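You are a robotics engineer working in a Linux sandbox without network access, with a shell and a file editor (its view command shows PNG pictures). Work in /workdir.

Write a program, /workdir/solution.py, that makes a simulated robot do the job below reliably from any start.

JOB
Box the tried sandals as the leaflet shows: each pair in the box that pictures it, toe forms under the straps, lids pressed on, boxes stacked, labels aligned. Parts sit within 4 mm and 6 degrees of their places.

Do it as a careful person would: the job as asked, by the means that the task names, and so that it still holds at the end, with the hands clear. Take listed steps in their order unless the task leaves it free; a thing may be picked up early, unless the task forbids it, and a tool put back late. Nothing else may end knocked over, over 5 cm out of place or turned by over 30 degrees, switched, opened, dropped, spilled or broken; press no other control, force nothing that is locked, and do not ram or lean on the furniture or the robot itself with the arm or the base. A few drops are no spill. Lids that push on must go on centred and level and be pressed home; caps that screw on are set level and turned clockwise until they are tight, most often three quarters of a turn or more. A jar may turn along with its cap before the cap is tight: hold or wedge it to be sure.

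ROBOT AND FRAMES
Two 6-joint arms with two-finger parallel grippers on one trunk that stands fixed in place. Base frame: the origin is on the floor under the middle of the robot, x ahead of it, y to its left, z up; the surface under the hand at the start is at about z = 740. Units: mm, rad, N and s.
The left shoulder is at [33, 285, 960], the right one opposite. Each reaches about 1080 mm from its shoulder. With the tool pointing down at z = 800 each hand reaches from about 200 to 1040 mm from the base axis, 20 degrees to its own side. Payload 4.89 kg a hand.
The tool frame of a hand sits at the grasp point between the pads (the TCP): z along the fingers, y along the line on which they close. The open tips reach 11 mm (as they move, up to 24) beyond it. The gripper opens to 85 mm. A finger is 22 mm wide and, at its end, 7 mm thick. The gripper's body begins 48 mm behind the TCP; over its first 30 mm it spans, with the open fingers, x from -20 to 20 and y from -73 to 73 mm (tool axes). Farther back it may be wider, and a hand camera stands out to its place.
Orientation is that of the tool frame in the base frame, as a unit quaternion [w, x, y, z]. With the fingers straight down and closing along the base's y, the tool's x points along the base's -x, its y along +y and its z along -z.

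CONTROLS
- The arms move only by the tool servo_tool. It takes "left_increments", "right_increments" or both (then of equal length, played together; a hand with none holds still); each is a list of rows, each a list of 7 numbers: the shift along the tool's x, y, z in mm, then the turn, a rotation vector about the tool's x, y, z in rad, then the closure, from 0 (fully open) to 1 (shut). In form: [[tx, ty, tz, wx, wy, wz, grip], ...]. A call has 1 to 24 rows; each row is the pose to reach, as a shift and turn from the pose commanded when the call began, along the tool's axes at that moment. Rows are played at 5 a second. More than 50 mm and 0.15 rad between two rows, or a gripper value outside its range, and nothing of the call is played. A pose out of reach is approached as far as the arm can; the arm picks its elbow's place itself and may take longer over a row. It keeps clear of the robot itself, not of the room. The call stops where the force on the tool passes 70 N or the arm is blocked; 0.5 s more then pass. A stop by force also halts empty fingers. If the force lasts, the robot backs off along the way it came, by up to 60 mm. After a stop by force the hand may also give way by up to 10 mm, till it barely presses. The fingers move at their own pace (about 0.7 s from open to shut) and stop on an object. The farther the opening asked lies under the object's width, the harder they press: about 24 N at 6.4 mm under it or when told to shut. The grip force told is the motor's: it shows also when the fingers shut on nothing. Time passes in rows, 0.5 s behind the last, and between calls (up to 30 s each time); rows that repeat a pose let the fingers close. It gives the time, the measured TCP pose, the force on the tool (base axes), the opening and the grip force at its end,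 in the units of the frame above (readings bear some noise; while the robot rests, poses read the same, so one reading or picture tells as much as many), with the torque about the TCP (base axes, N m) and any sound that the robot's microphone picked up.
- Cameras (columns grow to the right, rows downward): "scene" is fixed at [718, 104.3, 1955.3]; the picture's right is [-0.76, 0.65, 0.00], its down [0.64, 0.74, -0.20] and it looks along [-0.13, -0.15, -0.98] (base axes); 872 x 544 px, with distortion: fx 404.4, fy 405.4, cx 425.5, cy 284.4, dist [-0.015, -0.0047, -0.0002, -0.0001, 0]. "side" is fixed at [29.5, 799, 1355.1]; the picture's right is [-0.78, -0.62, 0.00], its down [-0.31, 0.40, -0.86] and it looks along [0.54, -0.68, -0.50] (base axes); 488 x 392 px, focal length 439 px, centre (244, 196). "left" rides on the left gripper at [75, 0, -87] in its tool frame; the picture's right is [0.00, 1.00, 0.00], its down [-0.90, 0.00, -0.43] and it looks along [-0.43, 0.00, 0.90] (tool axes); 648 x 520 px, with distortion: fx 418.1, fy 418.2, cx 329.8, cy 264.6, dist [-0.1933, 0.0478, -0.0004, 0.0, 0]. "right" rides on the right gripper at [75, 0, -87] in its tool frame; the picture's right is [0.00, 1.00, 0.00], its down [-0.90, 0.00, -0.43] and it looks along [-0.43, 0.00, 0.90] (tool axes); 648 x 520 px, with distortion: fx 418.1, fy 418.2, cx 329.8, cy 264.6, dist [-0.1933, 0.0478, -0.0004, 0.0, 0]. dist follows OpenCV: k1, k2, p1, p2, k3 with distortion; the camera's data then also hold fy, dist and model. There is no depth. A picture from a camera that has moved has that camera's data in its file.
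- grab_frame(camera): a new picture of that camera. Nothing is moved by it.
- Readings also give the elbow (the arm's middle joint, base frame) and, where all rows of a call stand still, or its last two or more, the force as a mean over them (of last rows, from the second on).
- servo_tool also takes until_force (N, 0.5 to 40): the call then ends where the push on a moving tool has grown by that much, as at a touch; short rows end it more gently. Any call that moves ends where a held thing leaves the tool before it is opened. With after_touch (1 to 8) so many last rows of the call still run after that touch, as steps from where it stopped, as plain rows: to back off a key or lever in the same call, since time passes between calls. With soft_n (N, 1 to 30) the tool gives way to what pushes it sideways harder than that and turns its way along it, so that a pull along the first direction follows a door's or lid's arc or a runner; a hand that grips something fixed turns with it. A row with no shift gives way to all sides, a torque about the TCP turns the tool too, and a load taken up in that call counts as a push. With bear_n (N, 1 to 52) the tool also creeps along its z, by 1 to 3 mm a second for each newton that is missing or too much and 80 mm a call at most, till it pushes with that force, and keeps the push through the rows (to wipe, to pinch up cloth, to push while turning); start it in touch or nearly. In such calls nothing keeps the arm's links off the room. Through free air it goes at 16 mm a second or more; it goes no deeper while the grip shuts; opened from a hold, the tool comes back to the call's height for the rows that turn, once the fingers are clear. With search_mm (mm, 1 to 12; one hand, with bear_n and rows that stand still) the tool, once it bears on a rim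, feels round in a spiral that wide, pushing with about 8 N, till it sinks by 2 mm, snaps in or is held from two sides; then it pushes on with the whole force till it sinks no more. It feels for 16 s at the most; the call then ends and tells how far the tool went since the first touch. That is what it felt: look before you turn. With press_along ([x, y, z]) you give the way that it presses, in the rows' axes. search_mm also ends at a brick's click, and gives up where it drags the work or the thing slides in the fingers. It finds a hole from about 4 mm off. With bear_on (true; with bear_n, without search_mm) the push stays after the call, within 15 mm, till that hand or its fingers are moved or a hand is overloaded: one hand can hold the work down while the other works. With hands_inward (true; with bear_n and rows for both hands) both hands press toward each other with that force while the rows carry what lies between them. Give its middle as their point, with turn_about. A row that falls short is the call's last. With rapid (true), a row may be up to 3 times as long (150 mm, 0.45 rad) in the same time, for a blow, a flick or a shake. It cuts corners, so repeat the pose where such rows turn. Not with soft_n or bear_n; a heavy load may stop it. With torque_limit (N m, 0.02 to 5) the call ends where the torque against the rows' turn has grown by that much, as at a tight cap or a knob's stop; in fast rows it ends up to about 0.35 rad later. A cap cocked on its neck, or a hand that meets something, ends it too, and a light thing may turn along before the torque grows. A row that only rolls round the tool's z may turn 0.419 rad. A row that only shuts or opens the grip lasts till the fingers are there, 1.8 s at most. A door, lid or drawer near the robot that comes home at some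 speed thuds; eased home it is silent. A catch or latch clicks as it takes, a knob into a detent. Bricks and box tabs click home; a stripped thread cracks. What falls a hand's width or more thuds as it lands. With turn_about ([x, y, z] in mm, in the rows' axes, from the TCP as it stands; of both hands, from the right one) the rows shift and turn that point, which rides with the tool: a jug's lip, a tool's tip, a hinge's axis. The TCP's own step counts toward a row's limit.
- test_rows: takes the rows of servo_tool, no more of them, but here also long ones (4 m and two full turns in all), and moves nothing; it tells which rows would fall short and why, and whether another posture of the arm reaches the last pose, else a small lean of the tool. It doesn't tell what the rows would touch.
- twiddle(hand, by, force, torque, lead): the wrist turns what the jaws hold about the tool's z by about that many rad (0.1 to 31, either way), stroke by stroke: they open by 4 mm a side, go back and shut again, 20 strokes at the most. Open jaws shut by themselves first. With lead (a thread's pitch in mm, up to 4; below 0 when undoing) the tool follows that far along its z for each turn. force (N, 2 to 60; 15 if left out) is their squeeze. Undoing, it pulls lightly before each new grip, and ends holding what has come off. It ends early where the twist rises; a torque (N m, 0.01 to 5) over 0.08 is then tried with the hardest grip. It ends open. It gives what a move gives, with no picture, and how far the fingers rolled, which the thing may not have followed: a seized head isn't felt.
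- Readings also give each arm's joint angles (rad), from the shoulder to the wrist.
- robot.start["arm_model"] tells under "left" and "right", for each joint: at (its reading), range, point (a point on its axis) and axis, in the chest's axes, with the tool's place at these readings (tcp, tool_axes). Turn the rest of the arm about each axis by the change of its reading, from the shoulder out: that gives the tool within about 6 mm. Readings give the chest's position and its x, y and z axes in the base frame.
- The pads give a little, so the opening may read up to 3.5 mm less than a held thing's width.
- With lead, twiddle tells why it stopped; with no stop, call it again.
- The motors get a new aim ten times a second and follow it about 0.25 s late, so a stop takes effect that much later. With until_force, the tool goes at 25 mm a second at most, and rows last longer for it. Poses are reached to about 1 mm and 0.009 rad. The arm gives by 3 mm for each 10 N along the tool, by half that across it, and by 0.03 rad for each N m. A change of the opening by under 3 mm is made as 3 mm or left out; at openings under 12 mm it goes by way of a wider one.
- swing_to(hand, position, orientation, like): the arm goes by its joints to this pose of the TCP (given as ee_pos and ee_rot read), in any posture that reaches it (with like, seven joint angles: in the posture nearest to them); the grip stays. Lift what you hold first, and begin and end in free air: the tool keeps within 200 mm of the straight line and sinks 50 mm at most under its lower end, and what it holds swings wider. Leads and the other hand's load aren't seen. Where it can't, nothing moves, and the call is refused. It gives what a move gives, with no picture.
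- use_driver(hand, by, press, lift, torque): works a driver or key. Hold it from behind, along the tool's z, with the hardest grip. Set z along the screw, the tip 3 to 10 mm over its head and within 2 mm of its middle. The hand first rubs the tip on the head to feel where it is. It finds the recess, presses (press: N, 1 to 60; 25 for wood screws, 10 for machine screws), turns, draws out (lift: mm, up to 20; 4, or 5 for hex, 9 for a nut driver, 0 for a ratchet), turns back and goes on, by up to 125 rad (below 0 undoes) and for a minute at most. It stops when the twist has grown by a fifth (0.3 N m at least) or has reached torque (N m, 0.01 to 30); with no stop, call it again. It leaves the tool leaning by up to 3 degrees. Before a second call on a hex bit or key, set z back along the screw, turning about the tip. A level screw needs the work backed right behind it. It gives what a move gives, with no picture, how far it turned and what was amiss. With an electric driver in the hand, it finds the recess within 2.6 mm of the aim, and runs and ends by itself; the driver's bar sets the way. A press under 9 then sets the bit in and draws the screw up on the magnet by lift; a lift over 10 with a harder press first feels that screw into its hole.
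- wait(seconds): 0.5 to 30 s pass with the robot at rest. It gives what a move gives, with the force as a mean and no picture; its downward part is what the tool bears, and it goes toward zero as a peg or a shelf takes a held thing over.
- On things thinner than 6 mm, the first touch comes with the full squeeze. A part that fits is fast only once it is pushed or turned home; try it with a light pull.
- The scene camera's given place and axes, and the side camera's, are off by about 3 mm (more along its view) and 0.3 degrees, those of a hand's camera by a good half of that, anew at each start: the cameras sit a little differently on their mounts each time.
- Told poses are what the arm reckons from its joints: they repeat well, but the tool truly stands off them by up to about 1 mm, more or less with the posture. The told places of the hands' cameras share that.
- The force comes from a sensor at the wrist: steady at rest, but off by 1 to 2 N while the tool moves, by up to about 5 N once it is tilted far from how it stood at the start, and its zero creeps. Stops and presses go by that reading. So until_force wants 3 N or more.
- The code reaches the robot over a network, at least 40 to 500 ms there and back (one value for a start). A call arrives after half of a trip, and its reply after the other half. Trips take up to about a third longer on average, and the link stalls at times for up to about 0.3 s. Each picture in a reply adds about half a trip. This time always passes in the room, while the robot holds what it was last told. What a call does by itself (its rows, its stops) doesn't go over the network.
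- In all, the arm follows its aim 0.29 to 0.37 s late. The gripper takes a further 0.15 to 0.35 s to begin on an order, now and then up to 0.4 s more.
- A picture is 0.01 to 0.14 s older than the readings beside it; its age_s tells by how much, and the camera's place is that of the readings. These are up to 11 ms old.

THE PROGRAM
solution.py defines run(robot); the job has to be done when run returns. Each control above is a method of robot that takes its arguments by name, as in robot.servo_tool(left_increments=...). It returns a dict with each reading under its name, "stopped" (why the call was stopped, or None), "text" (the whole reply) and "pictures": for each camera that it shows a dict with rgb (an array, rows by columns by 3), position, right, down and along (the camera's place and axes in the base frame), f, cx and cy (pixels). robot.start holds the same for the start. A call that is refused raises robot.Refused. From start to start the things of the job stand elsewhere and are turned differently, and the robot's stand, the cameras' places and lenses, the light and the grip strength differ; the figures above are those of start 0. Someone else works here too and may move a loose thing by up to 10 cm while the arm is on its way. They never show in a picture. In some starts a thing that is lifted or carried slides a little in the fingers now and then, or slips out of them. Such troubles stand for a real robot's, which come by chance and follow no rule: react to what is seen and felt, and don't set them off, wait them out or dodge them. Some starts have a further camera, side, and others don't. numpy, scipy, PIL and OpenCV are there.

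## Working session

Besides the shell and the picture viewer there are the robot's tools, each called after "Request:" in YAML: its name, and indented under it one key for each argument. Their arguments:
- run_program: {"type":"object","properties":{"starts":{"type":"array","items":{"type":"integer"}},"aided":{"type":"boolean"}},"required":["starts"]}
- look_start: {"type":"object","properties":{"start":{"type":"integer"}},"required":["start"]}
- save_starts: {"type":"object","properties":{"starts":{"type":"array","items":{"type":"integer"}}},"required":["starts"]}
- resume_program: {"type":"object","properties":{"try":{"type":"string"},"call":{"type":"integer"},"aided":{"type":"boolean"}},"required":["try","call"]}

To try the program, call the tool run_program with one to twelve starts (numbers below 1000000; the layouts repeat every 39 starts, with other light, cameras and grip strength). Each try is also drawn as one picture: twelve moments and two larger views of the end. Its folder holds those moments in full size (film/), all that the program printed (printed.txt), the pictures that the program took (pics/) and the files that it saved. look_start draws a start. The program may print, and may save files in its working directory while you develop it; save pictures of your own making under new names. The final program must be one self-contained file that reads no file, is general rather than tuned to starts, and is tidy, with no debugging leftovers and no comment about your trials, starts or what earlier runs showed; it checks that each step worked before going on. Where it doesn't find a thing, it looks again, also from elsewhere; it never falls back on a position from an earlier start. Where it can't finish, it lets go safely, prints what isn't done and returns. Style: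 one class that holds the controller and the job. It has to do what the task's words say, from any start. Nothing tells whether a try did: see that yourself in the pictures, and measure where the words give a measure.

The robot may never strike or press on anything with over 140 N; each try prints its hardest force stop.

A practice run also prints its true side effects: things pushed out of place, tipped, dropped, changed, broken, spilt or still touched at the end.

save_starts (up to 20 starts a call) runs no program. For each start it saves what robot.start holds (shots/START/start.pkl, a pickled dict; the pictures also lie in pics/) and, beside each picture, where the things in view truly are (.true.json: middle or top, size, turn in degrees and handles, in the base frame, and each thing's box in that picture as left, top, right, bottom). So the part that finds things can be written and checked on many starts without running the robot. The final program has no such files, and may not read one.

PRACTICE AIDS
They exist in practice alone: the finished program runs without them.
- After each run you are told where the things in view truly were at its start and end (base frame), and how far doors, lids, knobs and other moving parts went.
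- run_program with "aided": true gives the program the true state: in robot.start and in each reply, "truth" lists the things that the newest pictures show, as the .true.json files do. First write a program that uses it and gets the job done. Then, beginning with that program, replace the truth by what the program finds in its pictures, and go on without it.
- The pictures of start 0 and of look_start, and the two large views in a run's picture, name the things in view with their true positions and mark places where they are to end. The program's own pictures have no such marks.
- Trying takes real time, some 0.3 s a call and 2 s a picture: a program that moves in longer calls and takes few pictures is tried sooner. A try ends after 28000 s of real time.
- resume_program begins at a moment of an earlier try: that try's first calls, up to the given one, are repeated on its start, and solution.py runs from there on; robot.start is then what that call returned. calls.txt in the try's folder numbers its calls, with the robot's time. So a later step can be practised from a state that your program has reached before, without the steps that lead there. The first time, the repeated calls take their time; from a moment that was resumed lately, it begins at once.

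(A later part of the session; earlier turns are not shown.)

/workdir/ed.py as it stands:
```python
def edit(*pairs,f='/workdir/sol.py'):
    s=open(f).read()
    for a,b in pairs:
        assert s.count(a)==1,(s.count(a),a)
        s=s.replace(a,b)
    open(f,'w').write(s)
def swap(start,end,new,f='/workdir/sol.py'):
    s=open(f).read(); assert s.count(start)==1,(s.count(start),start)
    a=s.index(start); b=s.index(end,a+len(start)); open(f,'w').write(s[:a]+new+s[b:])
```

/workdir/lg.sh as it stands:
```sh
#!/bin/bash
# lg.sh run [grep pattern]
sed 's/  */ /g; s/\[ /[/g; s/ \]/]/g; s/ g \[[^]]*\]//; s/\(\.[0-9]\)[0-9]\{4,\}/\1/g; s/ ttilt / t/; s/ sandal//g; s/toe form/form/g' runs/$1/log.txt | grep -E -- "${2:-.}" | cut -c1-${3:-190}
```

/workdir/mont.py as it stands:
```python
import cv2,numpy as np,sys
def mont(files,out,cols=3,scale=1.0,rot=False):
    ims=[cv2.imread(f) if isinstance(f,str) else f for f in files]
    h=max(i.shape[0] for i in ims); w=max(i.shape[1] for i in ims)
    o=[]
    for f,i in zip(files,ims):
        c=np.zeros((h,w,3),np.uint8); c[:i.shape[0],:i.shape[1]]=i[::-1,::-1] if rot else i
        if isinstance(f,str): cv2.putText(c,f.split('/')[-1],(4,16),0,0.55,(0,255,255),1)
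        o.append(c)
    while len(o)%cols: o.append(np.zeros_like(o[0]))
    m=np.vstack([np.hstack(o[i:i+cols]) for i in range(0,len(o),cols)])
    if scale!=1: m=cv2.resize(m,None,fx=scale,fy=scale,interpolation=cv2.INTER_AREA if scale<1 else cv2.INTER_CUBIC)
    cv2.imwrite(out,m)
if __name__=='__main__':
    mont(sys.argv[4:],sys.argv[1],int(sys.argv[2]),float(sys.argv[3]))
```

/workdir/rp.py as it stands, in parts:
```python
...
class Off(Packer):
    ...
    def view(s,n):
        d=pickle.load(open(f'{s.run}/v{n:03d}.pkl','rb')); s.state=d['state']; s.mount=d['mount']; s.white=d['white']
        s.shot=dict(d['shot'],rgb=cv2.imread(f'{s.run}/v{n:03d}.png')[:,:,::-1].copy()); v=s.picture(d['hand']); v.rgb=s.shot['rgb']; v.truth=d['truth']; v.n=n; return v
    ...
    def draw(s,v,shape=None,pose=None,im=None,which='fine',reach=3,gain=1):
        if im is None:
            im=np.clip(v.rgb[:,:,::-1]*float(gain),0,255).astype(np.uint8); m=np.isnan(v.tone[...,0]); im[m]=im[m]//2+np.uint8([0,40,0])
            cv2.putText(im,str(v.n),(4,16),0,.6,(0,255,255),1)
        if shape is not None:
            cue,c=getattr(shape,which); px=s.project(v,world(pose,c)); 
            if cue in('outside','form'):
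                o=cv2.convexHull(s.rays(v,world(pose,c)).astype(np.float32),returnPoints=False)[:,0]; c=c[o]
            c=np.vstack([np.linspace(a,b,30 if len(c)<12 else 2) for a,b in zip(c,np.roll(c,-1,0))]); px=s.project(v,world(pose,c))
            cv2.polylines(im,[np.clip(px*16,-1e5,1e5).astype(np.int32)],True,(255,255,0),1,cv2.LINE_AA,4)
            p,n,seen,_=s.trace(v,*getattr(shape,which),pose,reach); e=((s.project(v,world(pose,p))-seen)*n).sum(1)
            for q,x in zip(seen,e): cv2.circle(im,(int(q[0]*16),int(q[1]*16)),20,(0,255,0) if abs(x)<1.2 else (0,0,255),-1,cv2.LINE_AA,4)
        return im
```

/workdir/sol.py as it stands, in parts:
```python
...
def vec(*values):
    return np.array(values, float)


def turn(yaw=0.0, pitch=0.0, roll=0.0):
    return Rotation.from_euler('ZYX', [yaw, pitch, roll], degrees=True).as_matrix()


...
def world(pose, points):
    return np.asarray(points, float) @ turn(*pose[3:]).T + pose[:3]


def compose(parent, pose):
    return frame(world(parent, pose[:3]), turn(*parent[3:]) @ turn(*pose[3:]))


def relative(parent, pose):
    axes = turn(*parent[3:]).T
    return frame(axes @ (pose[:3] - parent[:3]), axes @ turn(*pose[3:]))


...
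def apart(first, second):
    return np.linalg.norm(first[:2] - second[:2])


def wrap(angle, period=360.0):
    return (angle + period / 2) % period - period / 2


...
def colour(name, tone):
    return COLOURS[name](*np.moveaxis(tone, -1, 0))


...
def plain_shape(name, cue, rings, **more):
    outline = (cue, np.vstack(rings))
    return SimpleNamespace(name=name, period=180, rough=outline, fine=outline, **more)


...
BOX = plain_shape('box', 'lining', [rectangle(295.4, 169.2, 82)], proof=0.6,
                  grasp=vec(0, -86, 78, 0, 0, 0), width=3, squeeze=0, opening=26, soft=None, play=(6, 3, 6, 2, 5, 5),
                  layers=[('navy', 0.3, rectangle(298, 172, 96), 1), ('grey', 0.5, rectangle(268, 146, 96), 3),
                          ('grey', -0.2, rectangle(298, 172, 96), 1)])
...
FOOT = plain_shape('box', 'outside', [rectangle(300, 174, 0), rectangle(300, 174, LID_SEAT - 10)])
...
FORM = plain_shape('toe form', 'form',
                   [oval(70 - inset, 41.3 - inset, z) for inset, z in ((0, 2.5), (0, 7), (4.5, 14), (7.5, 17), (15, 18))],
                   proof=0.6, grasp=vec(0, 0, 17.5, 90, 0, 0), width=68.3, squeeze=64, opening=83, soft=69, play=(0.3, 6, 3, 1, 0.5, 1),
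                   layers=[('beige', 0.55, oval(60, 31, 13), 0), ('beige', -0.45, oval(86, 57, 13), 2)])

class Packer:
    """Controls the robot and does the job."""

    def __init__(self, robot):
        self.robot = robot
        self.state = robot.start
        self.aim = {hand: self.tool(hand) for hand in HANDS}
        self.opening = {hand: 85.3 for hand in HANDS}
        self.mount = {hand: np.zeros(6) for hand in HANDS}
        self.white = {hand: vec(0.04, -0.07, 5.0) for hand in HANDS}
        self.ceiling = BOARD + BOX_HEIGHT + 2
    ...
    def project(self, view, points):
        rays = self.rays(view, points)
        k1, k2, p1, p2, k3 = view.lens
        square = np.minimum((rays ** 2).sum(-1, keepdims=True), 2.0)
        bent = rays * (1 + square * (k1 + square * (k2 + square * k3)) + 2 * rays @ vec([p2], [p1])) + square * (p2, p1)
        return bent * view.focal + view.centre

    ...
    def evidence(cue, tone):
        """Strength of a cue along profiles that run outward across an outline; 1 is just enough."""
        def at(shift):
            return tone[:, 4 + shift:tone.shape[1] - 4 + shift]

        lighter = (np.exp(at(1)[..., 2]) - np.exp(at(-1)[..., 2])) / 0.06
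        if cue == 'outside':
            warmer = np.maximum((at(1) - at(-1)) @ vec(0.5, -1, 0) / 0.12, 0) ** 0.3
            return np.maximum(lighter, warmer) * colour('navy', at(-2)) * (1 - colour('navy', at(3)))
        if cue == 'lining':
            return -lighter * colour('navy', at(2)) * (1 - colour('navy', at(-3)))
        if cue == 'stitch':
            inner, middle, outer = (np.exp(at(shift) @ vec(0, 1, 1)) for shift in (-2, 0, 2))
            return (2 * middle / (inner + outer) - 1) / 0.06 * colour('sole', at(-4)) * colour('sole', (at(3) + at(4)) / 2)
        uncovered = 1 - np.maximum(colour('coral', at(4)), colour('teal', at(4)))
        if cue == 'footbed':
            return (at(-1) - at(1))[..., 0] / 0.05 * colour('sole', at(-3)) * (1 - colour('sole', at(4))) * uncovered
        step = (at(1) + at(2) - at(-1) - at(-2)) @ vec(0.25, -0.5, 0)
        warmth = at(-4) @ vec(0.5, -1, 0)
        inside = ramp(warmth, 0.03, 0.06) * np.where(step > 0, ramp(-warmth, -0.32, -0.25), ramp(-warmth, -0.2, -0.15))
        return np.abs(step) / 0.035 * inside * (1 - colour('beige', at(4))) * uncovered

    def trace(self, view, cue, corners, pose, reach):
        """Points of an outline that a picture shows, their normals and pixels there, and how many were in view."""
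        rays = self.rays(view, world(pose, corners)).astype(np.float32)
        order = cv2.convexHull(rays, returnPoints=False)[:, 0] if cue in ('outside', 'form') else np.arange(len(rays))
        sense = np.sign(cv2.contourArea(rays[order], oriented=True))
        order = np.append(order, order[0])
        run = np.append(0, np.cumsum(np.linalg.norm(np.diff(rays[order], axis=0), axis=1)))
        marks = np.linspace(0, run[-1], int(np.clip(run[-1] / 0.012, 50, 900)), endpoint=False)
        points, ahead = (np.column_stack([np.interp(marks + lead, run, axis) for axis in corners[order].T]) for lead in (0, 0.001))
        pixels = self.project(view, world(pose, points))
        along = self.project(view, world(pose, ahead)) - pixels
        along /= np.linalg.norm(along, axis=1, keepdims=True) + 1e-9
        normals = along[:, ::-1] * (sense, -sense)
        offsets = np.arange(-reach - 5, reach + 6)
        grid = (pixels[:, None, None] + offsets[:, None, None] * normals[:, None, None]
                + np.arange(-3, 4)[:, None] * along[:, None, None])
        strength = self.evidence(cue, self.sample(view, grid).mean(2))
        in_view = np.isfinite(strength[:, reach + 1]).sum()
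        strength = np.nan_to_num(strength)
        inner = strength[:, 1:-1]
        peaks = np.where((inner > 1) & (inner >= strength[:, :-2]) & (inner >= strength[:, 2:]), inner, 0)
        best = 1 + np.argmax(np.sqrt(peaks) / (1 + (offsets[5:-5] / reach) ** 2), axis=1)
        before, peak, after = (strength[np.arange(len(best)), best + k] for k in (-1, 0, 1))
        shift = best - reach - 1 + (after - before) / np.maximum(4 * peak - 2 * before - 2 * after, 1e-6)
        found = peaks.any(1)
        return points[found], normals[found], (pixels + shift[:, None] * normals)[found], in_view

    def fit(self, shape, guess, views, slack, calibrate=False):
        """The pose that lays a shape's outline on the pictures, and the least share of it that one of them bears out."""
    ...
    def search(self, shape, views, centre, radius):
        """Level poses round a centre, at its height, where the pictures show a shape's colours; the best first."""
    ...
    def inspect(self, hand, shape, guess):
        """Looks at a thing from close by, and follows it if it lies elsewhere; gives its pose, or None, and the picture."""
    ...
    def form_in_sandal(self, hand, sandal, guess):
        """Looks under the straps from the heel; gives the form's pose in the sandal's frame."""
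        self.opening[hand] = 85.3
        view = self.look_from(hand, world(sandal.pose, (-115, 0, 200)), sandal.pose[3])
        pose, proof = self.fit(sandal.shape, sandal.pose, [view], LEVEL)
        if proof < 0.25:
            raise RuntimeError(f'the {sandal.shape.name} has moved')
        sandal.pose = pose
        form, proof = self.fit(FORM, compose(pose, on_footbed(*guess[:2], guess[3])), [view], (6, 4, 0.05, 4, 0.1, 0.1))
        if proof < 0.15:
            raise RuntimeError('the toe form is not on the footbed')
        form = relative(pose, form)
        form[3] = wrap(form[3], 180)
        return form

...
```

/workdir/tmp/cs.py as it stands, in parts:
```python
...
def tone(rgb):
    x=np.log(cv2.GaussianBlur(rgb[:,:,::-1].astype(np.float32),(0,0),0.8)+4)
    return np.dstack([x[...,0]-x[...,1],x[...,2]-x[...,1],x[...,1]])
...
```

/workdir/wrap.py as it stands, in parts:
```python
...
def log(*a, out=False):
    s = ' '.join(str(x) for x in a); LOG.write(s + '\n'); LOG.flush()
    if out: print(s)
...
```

```bash
cd /workdir && ./lg.sh 033_start7 | sed -n '/> footing c240/,$p' | grep -vE "^ *(>|<) (find|load_offset|footing)" | awk '!s[$0]++' | cut -c1-150 | head -60; sed -n '234,241p' runs/033_start7/calls.txt | cut -c1-200
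cat > tmp/v.py <<'EOF'
from rp import *
o=Off('033_start33'); ims=[]
for n,p in ((60,vec(457.6,63,767,176,2.8,0)),(61,vec(429,62.2,765.9,175.2,2.2,0)),(62,vec(409.8,59.2,765.5,174.5,1.2,0))):
    v=o.view(n); t=min((t for t in v.truth if 'toe' in t['name']),key=lambda t:apart(vec(*t['centre']),p))
    tp=vec(*t['centre'][:2],p[2],t['yaw'],p[4]*np.cos(np.radians(t['yaw']-p[3])),0); print(t['centre'],t['yaw'])
    c=o.project(v,world(tp,(0,0,5))).astype(int)
    for im in (np.clip(v.rgb[:,:,::-1]*1.6,0,255).astype(np.uint8),o.draw(v,FORM,tp,gain=1.6,reach=6)):
        ims.append(cv2.resize(im[c[1]-90:c[1]+110,c[0]-90:c[0]+90],None,fx=2.4,fy=2.4,interpolation=cv2.INTER_CUBIC))
cv2.imwrite('tmp/m.png',np.vstack([np.hstack(ims[0::2]),np.hstack(ims[1::2])]))
EOF
python - < tmp/v.py
```

```text
 fit box [82] -> [542.5 102.7 749. 0.3 -0. 0.] q 0.22 ERR [1.5 -0.3 -0.] 0.3 t0
 > pick c242 t609 (right, box, [542.4 116.8 847. 0.3 0. -0.], v81)
 fit box [81, 83] -> [542.4 116.7 847.1 0.4 0. 0.] q 0.92 ERR [0.4 0.7 0.1] 0.4 t0
 fit box [81, 83] -> [542.4 116.7 847. 0.4 -0. 0.] q 0.92 ERR [0.4 0.7 -0.] 0.4 t0
 fit box [84] -> [542.4 116.6 847. 0.4 -0. 0.4] q 1.00 ERR [0.4 1.3 -0.] 0.4 t0
 < pick w 2.7 [0.2 0.8 0.3] grasp [0.1 -86.3 78.2 -0. 0.3 -0.2]
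 > set_down c248 t619 ([542.5 102.7 847. 0.3 -0. 0.])
 fit box [85] -> [543. 102.5 868.4 0.3 -0.1 0.1] q 1.00 ERR [0.9 1.4 0.4] 0.3 t1
 fit box [86] -> [542.8 102.7 855.9 0.3 -0.2 0.6] q 1.00 ERR [0.6 1.2 0.9] 0.3 t1
 fit box [87] -> [542.9 114.6 847.1 1.5 0.2 -0.1] q 0.92 ERR [0.1 0.7 0.1] -0.5 t0
 fit box [87] -> [542.9 114.8 847. 1.4 0. -0.] q 0.92 ERR [-0.1 0.8 -0.] -0.6 t0
 fit box [88] -> [542.3 102.5 749. 0.3 -0. 0.] q 0.21 ERR [1.3 -0.5 -0.] 0.3 t0
 > pick c260 t640 (right, box, [542.9 114.8 847. 1.4 0. -0.], v87)
 fit box [87, 89] -> [542.9 114.8 847.1 1.5 -0.1 -0.1] q 0.95 ERR [-0.1 0.9 0.1] -0.5 t0
 fit box [87, 89] -> [543. 115. 847. 1.5 -0. -0.] q 0.95 ERR [-0. 1. -0.] -0.5 t0
 fit box [90] -> [543. 115. 847. 1.6 -0. 0.1] q 1.00 ERR [-0.1 0.9 -0.] -0.4 t0
 < pick w 2.7 [0.3 0.3 0.1] grasp [0.2 -85.8 78. 0.1 0.2 0.2]
 > set_down c266 t650 ([542.3 102.5 847. 0.3 -0. 0.])
 fit box [91] -> [542.3 102.1 868.8 0.7 -0.4 0.] q 1.00 ERR [-0. 1.1 0.8] -0.3 t0
 fit box [92] -> [542.2 103.2 855.9 0.2 -0.1 0.2] q 1.00 ERR [0.1 1. 0.9] 0.2 t0
 fit box [93] -> [542.1 116.7 847.1 1.7 0.2 -0.1] q 0.93 ERR [0.3 0.8 0.1] -0.3 t0
 fit box [93] -> [542.1 116.9 847. 1.7 0. -0.] q 0.94 ERR [0.1 0.9 -0.] -0.3 t0
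 fit box [94] -> [541.8 102.4 749. 0.2 -0. 0.] q 0.21 ERR [0.8 -0.6 -0.] 0.2 t0
 > pick c278 t670 (right, box, [542.1 116.9 847. 1.7 0. -0.], v93)
 fit box [93, 95] -> [542.1 116.8 847.2 1.7 -0.1 -0.1] q 0.94 ERR [0. 0.8 0.2] -0.3 t0
 fit box [93, 95] -> [542.1 116.9 847. 1.7 -0. 0.] q 0.94 ERR [0.1 0.9 -0.] -0.3 t0
 fit box [96] -> [542.1 116.9 847. 1.8 -0. 0.1] q 1.00 ERR [0.1 0.8 -0.] -0.2 t0
 < pick w 2.7 [0.5 0.4 0.] grasp [-0.5 -85.6 78. -0. -0.1 0.1]
 > set_down c284 t680 ([541.8 102.4 847. 0.2 -0. 0.])
 !short 285 right [541.6 16.8 947.] [542.3 16.6 950.2] [0.7 2.6 4.9]
 fit box [97] -> [542.1 102.5 872.5 0.5 0.1 0.5] q 0.98 ERR [0.2 0. 24.5] 0.5 t1
 !short 287 right [541.6 16.8 947.] [542.3 16.8 950.2] [1.3 2.1 8.9]
 !stop 288 stopped in row 3 (right hand): the force on the tool changed by as much as was asked; the commanded pose now lies on the row's line, as far
 !short 289 right [541.6 16.6 947.2] [541.6 16.5 950.4] [-0.8 -0.1 6.6]
 fit box [98] -> [541.8 101.9 872.2 0.3 -0. 0.1] q 1.00 ERR [-0.2 -0.2 25.2] 0.3 t0
 !short 291 right [541.6 16.8 947.] [541.7 16.5 950.4] [-0.9 -0.6 10.7]
 !stop 292 stopped in row 3 (right hand): the force on the tool changed by as much as was asked; the commanded pose now lies on the row's line, as far
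 !short 293 right [541.7 16.7 947.2] [541.8 16.8 950.3] [-0.7 -0.1 5.9]
 fit box [99] -> [542.6 102.1 872. 0.3 -0.3 -0.] q 1.00 ERR [0.4 0.1 25.] 0.3 t0
 !short 295 right [541.6 16.8 947.] [541.8 16.7 950.3] [0.7 0.8 10.]
 !stop 296 stopped in row 2 (right hand): the force on the tool changed by as much as was asked; the commanded pose now lies on the row's line, as far
 !short 297 right [541.8 16.8 947.2] [541.7 16.7 950.3] [1.5 1.3 5.4]
 EXC in set_down c297 v99: something is in the way of the box
 > recover c297 t695 ()
 !stop 299 stopped in row 3 (right hand): the force on the tool changed by as much as was asked; the commanded pose now lies on the row's line, as far
 < recover [542.5 116.4 846.8 1.7 0.1 -0.1]
 fit box [100] -> [543.9 116.9 847. 1.4 0.2 0.] q 0.95 ERR [0.1 0.9 0.] -0.6 t0
 fit box [100] -> [544. 116.9 847. 1.4 0. 0.] q 0.95 ERR [-0. 0.9 -0.] -0.6 t0
 fit box [101] -> [542.2 102.8 749. 0.3 -0. 0.] q 0.22 ERR [1.2 -0.2 -0.] 0.3 t0
 > pick c306 t714 (right, box, [544. 116.9 847. 1.4 0. 0.], v100)
 fit box [100, 102] -> [544. 116.9 847.1 1.5 0.1 0.2] q 0.95 ERR [0.1 0.8 0.1] -0.5 t0
 fit box [100, 102] -> [544. 116.7 847. 1.5 -0. 0.] q 0.95 ERR [-0. 0.7 -0.] -0.5 t0
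 fit box [103] -> [544. 116.5 847. 1.5 -0. 0.5] q 1.00 ERR [-0. 1.1 -0.] -0.5 t0
 < pick w 2.7 [0.4 0.3 -0.2] grasp [0.5 -86.1 78.3 0.1 0. -0.]
 > set_down c312 t724 ([542.2 102.8 847. 0.3 -0. 0.])
 fit box [104] -> [541.3 102.3 868.2 0.7 0.2 -0.] q 1.00 ERR [0.5 1.4 0.2] -0.3 t0
 fit box [105] -> [541.6 103.9 856.4 0.6 0.1 0.5] q 1.00 ERR [0.7 0.6 0.4] -0.4 t0
 fit box [106] -> [542.9 115.7 847.1 1.4 0.2 -0.1] q 0.98 ERR [0.1 0.8 0.1] 0.4 t0
 fit box [106] -> [543. 115.9 847. 1.3 0. -0.] q 0.97 ERR [-0. 0.9 -0.] 0.3 t0
 fit box [107] -> [542.1 102.8 749. 0.2 -0. 0.] q 0.22 ERR [1.1 -0.2 -0.] 0.2 t0
234 593.9 s servo_tool
235 594.0 s grab_frame
236 595.7 s servo_tool
237 597.4 s servo_tool
238 599.3 s servo_tool
239 603.8 s servo_tool
240 604.0 s grab_frame
241 608.7 s servo_tool
[459.0, 62.0, 776.0] -5.0
[432.0, 61.0, 775.0] -3.0
[414.0, 60.0, 774.0] -2.0
```

View /workdir/tmp/m.png

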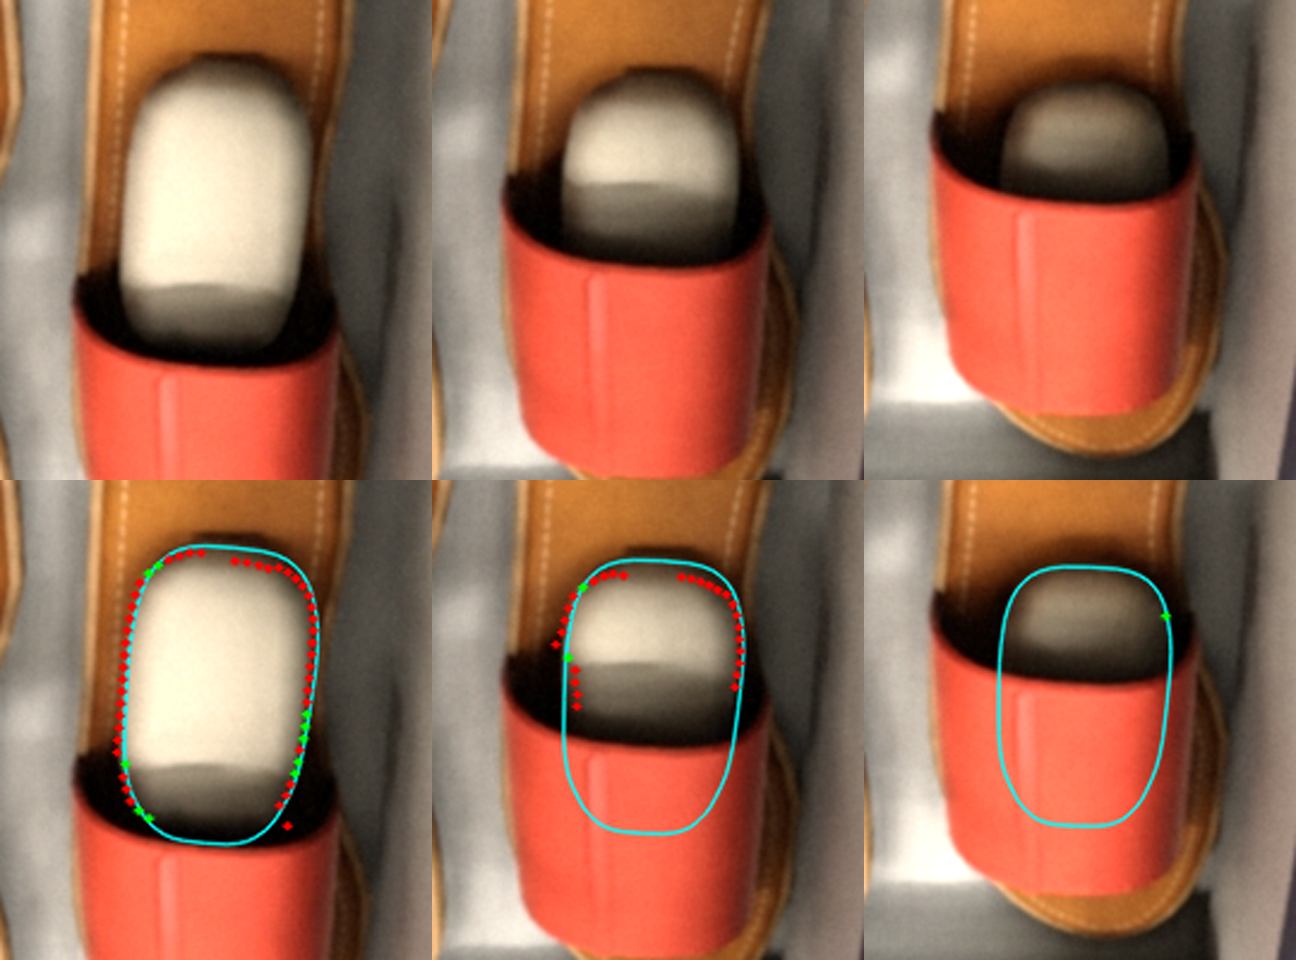

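```bash
cd /workdir && cat > tmp/v.py <<'EOF'
from rp import *
rows=[]
for run,ns in (('033_start33',(47,48,49,50,61,62)),):
  o=Off(run); ims=[[],[],[]]
  for n in ns:
    v=o.view(n); t=min((t for t in v.truth if 'toe' in t['name'] and t['centre'][2]>770),key=lambda t:apart(vec(*t['centre']),v.origin+(0,0,0)) if 0 else abs(t['centre'][1]-v.origin[1]))
    tp=vec(*t['centre'][:2],t['centre'][2]-9,t['yaw'],0,0); print(n,t['centre'],t['yaw'])
    c=o.project(v,world(tp,(0,0,5))).astype(int); T=v.tone-o.white[v.hand]
    for k,im in enumerate(((T[...,1]+T[...,2]+3.2)/3.6,(T[...,0]/2-T[...,1])/1.0+0.1)):
        im=np.clip(np.nan_to_num(im)*255,0,255).astype(np.uint8); im=cv2.applyColorMap(im,cv2.COLORMAP_TURBO) if k else cv2.cvtColor(im,8)
        im=cv2.resize(im[c[1]-85:c[1]+65,c[0]-60:c[0]+60],None,fx=2,fy=2,interpolation=cv2.INTER_CUBIC)
        ims[k].append(im)
  rows+=[np.hstack(ims[0]),np.hstack(ims[1])]
cv2.imwrite('tmp/m.png',np.vstack(rows))
EOF
python - < tmp/v.py; ./lg.sh 033_start33 "form_in|push" | head -20;  ./lg.sh 033_start7 "form_in|push|fit form.*\[(4|5)[0-9]\] " | grep -B1 -E "< form_in|push" | grep -vE "^--|> form" | cut -c1-130
```

```text
47 [463.0, 148.0, 774.0] 2.0
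48 [463.0, 148.0, 774.0] 2.0
49 [463.0, 148.0, 774.0] 2.0
50 [463.0, 148.0, 774.0] 2.0
61 [432.0, 61.0, 775.0] -3.0
62 [414.0, 60.0, 774.0] -2.0
 > form_in_sandal c115 t261 (left, coral left, [-57.9 3. 15.3 1.1 -0. 0.])
 < form_in_sandal [-58.3 3.4 15.3 1.4 1.3 0.]
 > push c117 t266 (left, coral left, [-58.3 3.4 15.3 1.4 1.3 0.], 36, -2.2)
 > form_in_sandal c120 t279 (left, coral left, [-22.3 2.1 15.3 1.4 1.3 0.])
 < form_in_sandal [-22.8 -0.2 14.2 -0.9 2.8 -0.1]
 > push c122 t283 (left, coral left, [-22.8 -0.2 14.2 -0.9 2.8 -0.1], 28.8, 2.1)
 > form_in_sandal c125 t296 (left, coral left, [6. 0.9 14.2 -0.9 2.8 -0.1])
 < form_in_sandal [4.4 0.1 13.1 -1.4 2.2 -0.]
 > push c127 t301 (left, coral left, [4.4 0.1 13.1 -1.4 2.2 -0.], 19.6, 3.3)
 > form_in_sandal c130 t313 (left, coral left, [24. 1.2 13.1 -1.4 2.2 -0.])
 < form_in_sandal [22.1 1.5 12.7 -1.5 1.2 -0.]
 > push c132 t318 (left, coral left, [22.1 1.5 12.7 -1.5 1.2 -0.], 1.8, 3.3)
 > form_in_sandal c135 t329 (left, coral left, [24. 1.6 12.7 -1.5 1.2 -0.])
 < form_in_sandal [22.6 1.6 12.6 -1.7 1.2 -0.]
 > push c137 t333 (left, coral left, [22.6 1.6 12.6 -1.7 1.2 -0.], 1.4, 3.3)
 > form_in_sandal c140 t344 (left, coral left, [24. 1.7 12.6 -1.7 1.2 -0.])
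 < form_in_sandal [22.6 1.4 12.6 -2.2 1.2 -0.]
 > push c142 t349 (left, coral left, [22.6 1.4 12.6 -2.2 1.2 -0.], 1.3, 3.3)
 > form_in_sandal c145 t360 (left, coral left, [24. 1.5 12.6 -2.2 1.2 -0.])
 < form_in_sandal [22.7 1.5 12.6 -2. 1.2 0.]
 fit form [44] -> [483.7 147.1 768.2 -1.3 1.3 -0.] q 0.91 ERR [-1.1 0.1 0.2] -0.3 t1
 < form_in_sandal [-57.4 1.1 15.2 -0.5 1.3 -0.]
 > push c115 t270 (left, coral left, [-57.4 1.1 15.2 -0.5 1.3 -0.], 36, 0.5)
 fit form [45] -> [520.4 145.6 767.1 -4. 2.8 -0.1] q 0.78 ERR [-1.1 -0.4 0.1] 0.0 t2
 < form_in_sandal [-20.6 0.3 14.1 -3.1 2.8 -0.1]
 > push c120 t289 (left, coral left, [-20.6 0.3 14.1 -3.1 2.8 -0.1], 26.5, 1.6)
 fit form [46] -> [547.1 146.4 766.1 -3.9 2.2 0.] q 0.54 ERR [-1.6 -0.7 0.1] -0.9 t2
 < form_in_sandal [6. 1.2 13.1 -3. 2.2 0.]
 > push c125 t306 (left, coral left, [6. 1.2 13.1 -3. 2.2 0.], 18.0, 3.3)
 fit form [47] -> [565.5 147.4 765.6 -3.8 1.2 0.] q 0.30 ERR [-1.3 -0.6 0.6] -1.8 t1
 < form_in_sandal [24.4 2.6 12.6 -3. 1.2 0.]
 fit form [56] -> [599.3 59.6 768.2 179.9 1.2 0.] q 0.92 ERR [-0.9 -0.4 0.2] -1.1 t1
 < form_in_sandal [-57.3 0.3 15.2 -0.4 1.2 0.]
 > push c154 t374 (left, coral right, [-57.3 0.3 15.2 -0.4 1.2 0.], 36, -2.2)
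 fit form [57] -> [561.1 62.2 767.1 -179.4 2.8 0.] q 0.63 ERR [-2.3 0.2 0.1] -0.4 t2
 < form_in_sandal [-21. -2. 14.1 0.2 2.8 0.]
 > push c159 t392 (left, coral right, [-21. -2. 14.1 0.2 2.8 0.], 27.0, 0.4)
 fit form [58] -> [530.5 61.9 765.9 -178.6 2.2 0.] q 0.29 ERR [-3.8 -0.1 -0.1] 0.4 t2
 < form_in_sandal [9.3 -2. 12.9 1. 2.2 0.]
 > push c164 t410 (left, coral right, [9.3 -2. 12.9 1. 2.2 0.], 14.7, -0.1)
 fit form [59] -> [512.9 59.1 765.6 -179.2 1.2 -0.] q 0.20 ERR [-4.3 -2.9 0.5] 0.8 t1
 < form_in_sandal [27. 0.7 12.6 0.4 1.2 -0.]
```

View /workdir/tmp/m.png

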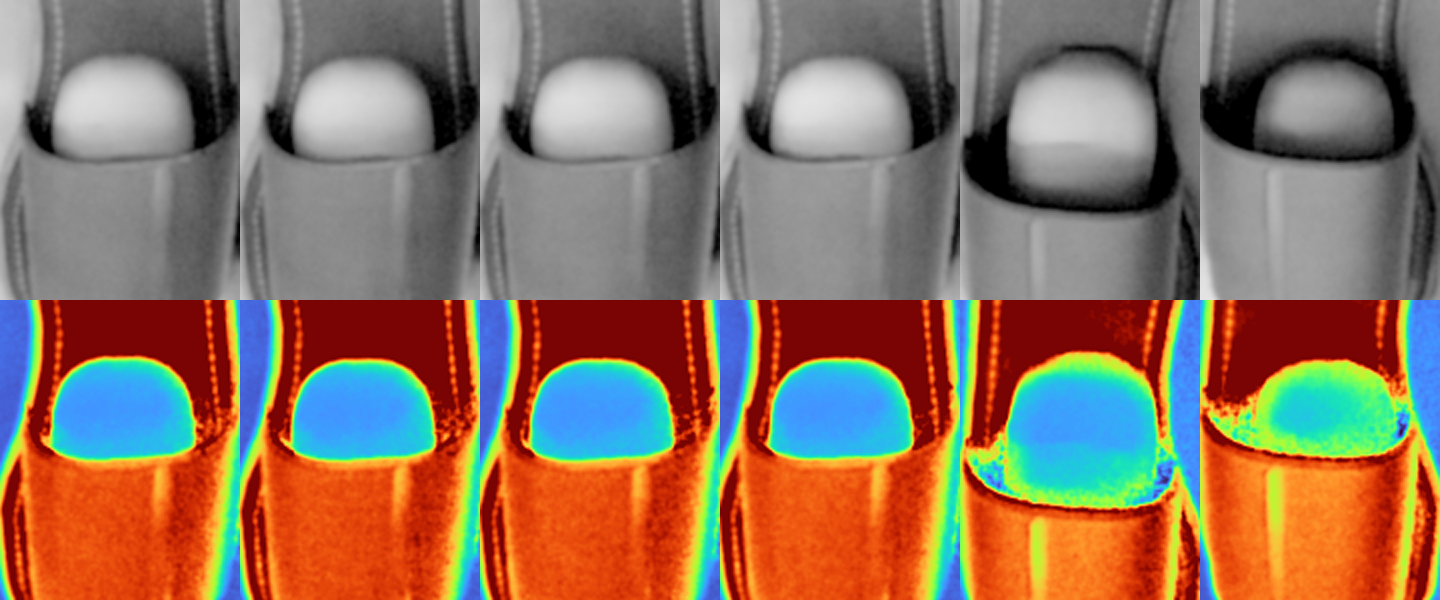

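```bash
cd /workdir && cat > tuck.py <<'EOF'
from rp import *
import re,glob
def heel_views(pat='runs/0*'):
    for run in sorted(glob.glob(pat)):
        try: L=open(run+'/log.txt').read().splitlines()
        except: continue
        for i,l in enumerate(L):
            if '> form_in_sandal' in l and i+2<len(L) and 'fit toe form' in L[i+2]:
                n=int(re.search(r'form \[(\d+)\]',L[i+2]).group(1)); g=vec(*map(float,re.search(r' g \[([^]]*)\]',L[i+2]).group(1).split()))
                sp=vec(*map(float,re.search(r'-> \[([^]]*)\]',L[i+1]).group(1).split()))
                yield run,n,g,sp,('teal' in l)
def evaluate(O,shape,slack=(6,4,0.05,4,0.1,0.1),pat='runs/0*',show=False):
    R=[]
    for run,n,g,sp,teal in heel_views(pat):
        o=O(run); v=o.view(n)
        if not v.truth: continue
        t=min((t for t in v.truth if 'toe' in t['name']),key=lambda t:apart(vec(*t['centre']),g))
        p,q=o.fit(shape,g,[v],slack)
        e=turn(sp[3]).T@(world(p,(0,0,9))-t['centre']); x=relative(sp,p)[0]
        R.append((x,e[0],e[1],wrap(p[3]-t['yaw'],180),q,teal))
        if show: print(run[5:],n,np.array(R[-1]),round(sp[3]),f'{q:.2f}')
    R=np.array(R)
    for teal in (0,1):
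      for lo,hi in ((-70,-40),(-40,-5),(-5,16),(16,40)):
        m=(R[:,0]>lo)&(R[:,0]<=hi)&(R[:,5]==teal)
        if m.any(): print('  ',teal,lo,hi,m.sum(),'mean',R[m,1:4].mean(0),'sd',R[m,1:4].std(0),'max',np.abs(R[m,1:4]).max(0),'qmin %.2f'%R[m,4].min())
EOF
cat > tmp/v.py <<'EOF'
from tuck import *
print('old'); evaluate(Off,FORM)
T=SimpleNamespace(**{**vars(FORM),'rough':('tucked',FORM.rough[1]),'fine':('tucked',FORM.rough[1])})
import sol,inspect,textwrap
src=textwrap.dedent(inspect.getsource(Packer.trace)).replace("('outside', 'form')","('outside','form','tucked')"); ns=dict(vars(sol)); exec(src,ns)
for power,thr in ((0.001,0.1),(0.5,0.1),(1,0.1)):
    class O(Off):
        trace=ns['trace']
        @staticmethod
        def evidence(cue,tone):
            if cue!='tucked': return Packer.evidence(cue,tone)
            at=lambda s: tone[:,4+s:tone.shape[1]-4+s]
            b=lambda s: at(s)@vec(0,1,1)
            ref=np.nanmax(np.nan_to_num(tone@vec(0,1,1),nan=-9),axis=1,keepdims=True)
            step=(np.exp(power*(b(-1)-ref))-np.exp(power*(b(1)-ref)))/power
            unc=1-np.maximum(colour('coral',at(4)),colour('teal',at(4)))
            ins=1-np.maximum.reduce([colour('coral',at(-4)),colour('teal',at(-4)),colour('sole',at(-4))])
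            return step/thr*unc*ins
    print(power,thr); evaluate(O,T)
EOF
python - < tmp/v.py
```

```text
old
   0 -70 -40 6 mean [-0.2  0.4 -0. ] sd [0.8 0.8 0.7] max [1.1 1.8 1.1] qmin 0.43
   0 -40 -5 6 mean [0.5 0.1 0.3] sd [1.4 1.  1. ] max [2.3 1.6 1.6] qmin 0.40
   0 -5 16 6 mean [ 2.1 -0.4 -1.1] sd [2.5 0.6 0.8] max [4.7 1.3 1.9] qmin 0.17
   0 16 40 7 mean [ 0.4  0.2 -3.1] sd [2.5 1.2 1.8] max [4.3 2.9 4.8] qmin 0.12
0.001 0.1
   0 -70 -40 6 mean [-0.3  0.5 -0.1] sd [0.7 0.8 0.6] max [1.1 1.9 1.1] qmin 0.45
   0 -40 -5 6 mean [-0.5 -0.1  0.2] sd [1.  0.6 1.3] max [1.8 1.1 2.2] qmin 0.37
   0 -5 16 6 mean [ 1.1 -0.2 -0.9] sd [1.5 0.5 0.2] max [2.5 1.  1.2] qmin 0.33
   0 16 40 7 mean [-0.7 -0.3 -2.7] sd [0.5 0.4 2.2] max [1.3 0.7 4.6] qmin 0.32
0.5 0.1
   0 -70 -40 6 mean [-0.3  0.5 -0.1] sd [0.7 0.9 0.5] max [1.1 2.1 1.1] qmin 0.42
   0 -40 -5 6 mean [ 0.2 -0.2 -0.4] sd [1.1 0.5 1.4] max [2.2 0.9 2.3] qmin 0.35
   0 -5 16 6 mean [ 2.3 -0.2 -1. ] sd [2.3 0.5 0.4] max [5.8 1.3 1.5] qmin 0.30
   0 16 40 7 mean [ 0.2 -0.4 -3. ] sd [1.6 0.4 1.9] max [3.7 1.1 4.6] qmin 0.26
1 0.1
   0 -70 -40 6 mean [-0.3  0.5 -0.1] sd [0.6 1.  0.5] max [1.  2.2 1.1] qmin 0.39
   0 -40 -5 6 mean [ 1.8 -0.5 -0.3] sd [2.1 0.6 1.4] max [4.8 1.2 2.4] qmin 0.42
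   0 -5 16 6 mean [ 4.1 -0.3 -1. ] sd [3.2 0.6 0.5] max [7.6 1.3 1.6] qmin 0.23
   0 16 40 7 mean [ 1.9 -0.6 -2.9] sd [1.7 0.6 1.8] max [4.3 1.6 4.7] qmin 0.20
```

```bash
cd /workdir && cat > tmp/e.py <<'EOF'
from ed import *
edit(("""        step = (at(1) + at(2) - at(-1) - at(-2)) @ vec(0.25, -0.5, 0)
""","""        if cue == 'shaded':
            bare = 1 - np.maximum.reduce([colour(name, at(-4)) for name in ('sole', 'coral', 'teal')])
            return (at(-1) - at(1)) @ vec(0, 1, 1) / 0.1 * bare * uncovered
        step = (at(1) + at(2) - at(-1) - at(-2)) @ vec(0.25, -0.5, 0)
"""),
("[:, 0] if cue in ('outside', 'form') else","[:, 0] if cue in ('outside', 'form', 'shaded') else"),
("""

class Packer:""","""TUCKED_FORM = plain_shape('toe form', 'shaded', [FORM.fine[1]])


class Packer:"""),
("form, proof = self.fit(FORM, compose(pose, on_footbed","form, proof = self.fit(TUCKED_FORM, compose(pose, on_footbed"))
edit(("cue in('outside','form')","cue in('outside','form','shaded')"),f='rp.py')
EOF
python - < tmp/e.py; cat > tmp/v.py <<'EOF'
from tuck import *
evaluate(Off,TUCKED_FORM,show=True)
ims=[]
for run,n,g,sp,teal in heel_views():
    if (run[5:],n) in (('033_start33',50),('033_start33',62),('033_start7',47),('033_start7',59)):
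        o=Off(run); v=o.view(n); t=min((t for t in v.truth if 'toe' in t['name']),key=lambda t:apart(vec(*t['centre']),g))
        p,q=o.fit(TUCKED_FORM,g,[v],(6,4,.05,4,.1,.1)); tp=vec(*t['centre'][:2],p[2],p[3]+wrap(t['yaw']-p[3],180),*p[4:])
        c=o.project(v,world(p,(-15,0,5))).astype(int); T=v.tone-o.white[v.hand]; Z=3.3
        im=np.clip(np.nan_to_num((T[...,1]+T[...,2]+3.2)/3.6)*255,0,255).astype(np.uint8)
        im=cv2.cvtColor(cv2.resize(im[c[1]-60:c[1]+90,c[0]-52:c[0]+52],None,fx=Z,fy=Z,interpolation=cv2.INTER_CUBIC),8)
        for pose,col in((p,(0,255,255)),(tp,(0,0,255))):
            px=(o.project(v,world(pose,FORM.fine[1]))-(c[0]-52,c[1]-60)+.5)*Z-.5
            cv2.polylines(im,[cv2.convexHull((px*16).astype(np.int32))],True,col,1,cv2.LINE_AA,4)
        ims.append(im)
cv2.imwrite('tmp/m.png',np.hstack(ims))
EOF
python - < tmp/v.py
```

```text
027_start7 56 [-59.4  -0.2   1.1  -0.4   0.5   0. ] -180 0.45
027_start7 57 [-25.8  -1.8  -0.5   1.6   0.5   0. ] -180 0.46
027_start7 58 [ 9.4  2.5 -0.2 -0.9  0.5  0. ] -179 0.46
028_start7 62 [-59.   -1.1   1.9   0.5   0.5   0. ] -180 0.45
028_start7 63 [-28.4   0.6   0.3  -2.2   0.4   0. ] 180 0.36
028_start7 64 [ 3.   1.5  0.2 -0.6  0.4  0. ] -180 0.42
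033_start33 44 [-58.2  -0.9   0.1   0.6   0.9   0. ] -1 0.92
033_start33 45 [-22.5  -1.3   1.1   0.9   0.8   0. ] 0 0.75
033_start33 46 [ 4.7 -0.8  0.2 -1.   0.5  0. ] -1 0.48
033_start33 47 [22.5 -1.3 -0.4 -4.1  0.3  0. ] 0 0.33
033_start33 48 [22.8 -0.8 -0.2 -4.2  0.4  0. ] -1 0.38
033_start33 49 [22.8 -0.8 -0.4 -4.4  0.4  0. ] 0 0.41
033_start33 50 [22.9 -0.8 -0.5 -4.6  0.4  0. ] -1 0.38
033_start33 59 [-58.3   0.4  -0.7  -0.    0.9   0. ] -180 0.87
033_start33 60 [-20.8   0.1  -0.7   1.4   0.6   0. ] -180 0.63
033_start33 61 [ 7.9  2.1 -1.  -1.3  0.3  0. ] -180 0.33
033_start33 62 [23.7 -0.5 -0.7 -1.8  0.4  0. ] -180 0.36
033_start7 44 [-57.1  -0.9   0.1  -0.2   1.    0. ] -1 0.97
033_start7 45 [-20.5  -1.   -0.5   0.1   0.8   0. ] -1 0.81
033_start7 46 [ 6.3 -1.2 -0.6 -0.7  0.5  0. ] -1 0.52
033_start7 47 [24.6 -1.  -0.6 -1.9  0.3  0. ] -1 0.32
033_start7 56 [-57.4   0.8   0.4  -1.1   0.9   0. ] -180 0.95
033_start7 57 [-22.8   0.6  -0.1  -0.4   0.7   0. ] -180 0.74
033_start7 58 [ 7.8  2.4  0.2 -1.   0.4  0. ] -180 0.44
033_start7 59 [23.1  0.4  0.5  2.   0.3  0. ] -180 0.34
   0 -70 -40 6 mean [-0.3  0.5 -0.1] sd [0.7 0.8 0.6] max [1.1 1.9 1.1] qmin 0.45
   0 -40 -5 6 mean [-0.5 -0.1  0.2] sd [1.  0.6 1.3] max [1.8 1.1 2.2] qmin 0.36
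   0 -5 16 6 mean [ 1.1 -0.2 -0.9] sd [1.5 0.5 0.2] max [2.5 1.  1.3] qmin 0.33
   0 16 40 7 mean [-0.7 -0.3 -2.7] sd [0.5 0.4 2.2] max [1.3 0.7 4.6] qmin 0.32
```

View /workdir/tmp/m.png

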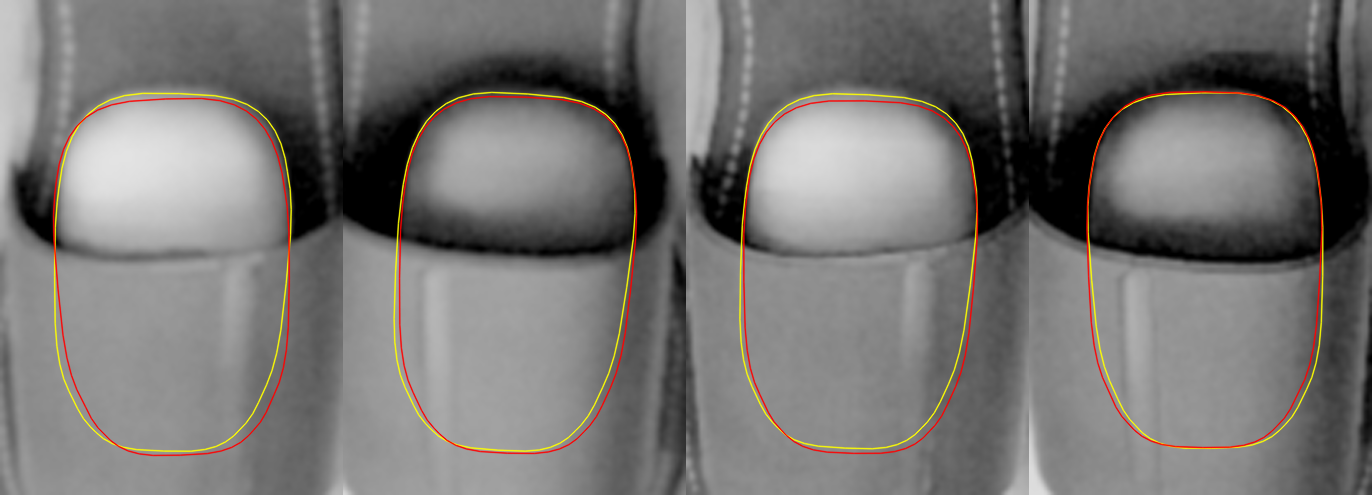

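```bash
cd /workdir && cat > tmp/v.py <<'EOF'
from rp import *
o=Off('033_start7'); ims=[]
for n,p in ((96,vec(542.1,116.9,847,1.8,0,.1)),(91,vec(542.3,102.1,868.8,.7,-.4,0)),(97,vec(542.1,102.5,872.5,.5,.1,.5))):
    v=o.view(n); ims.append(o.draw(v,BOX,p)); print([(t['name'],t['centre'],t['tilt']) for t in v.truth if 'box' in t['name']],o.state['right_ee_pos'],o.state['right_width'])
mont(ims,'tmp/m.png',3,0.7)
EOF
python - < tmp/v.py
```

```text
[('lagoon sandal box', [542.0, 116.0, 895.0], 0), ('navy box lid', [541.0, 103.0, 833.0], 0), ('navy box lid', [812.0, -177.0, 763.0], 0), ('coral sandal box', [541.0, 103.0, 797.0], 0)] [544.2, 31.3, 925.0] 2.7
[('lagoon sandal box', [542.0, 101.0, 916.0], 0), ('navy box lid', [541.0, 103.0, 833.0], 0), ('navy box lid', [812.0, -177.0, 763.0], 0), ('coral sandal box', [541.0, 103.0, 797.0], 0)] [542.9, 16.5, 947.0] 2.7
[('lagoon sandal box', [542.0, 102.0, 896.0], 1), ('navy box lid', [541.0, 103.0, 833.0], 0), ('navy box lid', [812.0, -177.0, 763.0], 0), ('coral sandal box', [541.0, 103.0, 797.0], 0)] [542.3, 16.6, 950.2] 2.7
```

View /workdir/tmp/m.png

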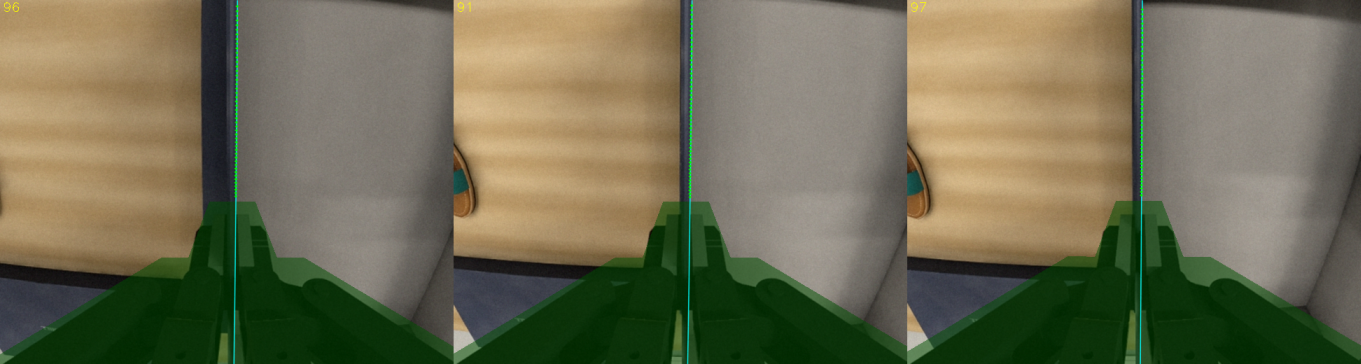

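```bash
cd /workdir && cat > tmp/v.py <<'EOF'
from rp import *
o=Off('033_start7'); ims=[]
for n,p in ((75,vec(541,103,749,0,0,0)),(76,vec(539.9,103.5,749,.4,0,0)),(122,vec(542.1,102.8,749,.2,0,0))):
    v=o.view(n); ims.append(o.draw(v,FOOT,p,gain=1.3))
mont(ims,'tmp/m.png',3,0.8)
EOF
python - < tmp/v.py; ./lg.sh 033_start7 | tail -22 | head -12
```

```text
Traceback (most recent call last):
 File "solution.py", line 960, in run
 try: d.work()
 ~~~~~~^^
 File "solution.py", line 883, in work
 self.stack(lagoon, coral)
 ~~~~~~~~~~^^^^^^^^^^^^^^^
 File "solution.py", line 946, in f
 try: r = inner(s, *a, **k)
 ~~~~~^^^^^^^^^^^^
 File "solution.py", line 875, in stack
 _, upper.pose = self.install(BOX, lambda hand: self.footing(hand, lower) + top, lower.pose + top, (1.6, 1.6, 1), upper.pose)
```

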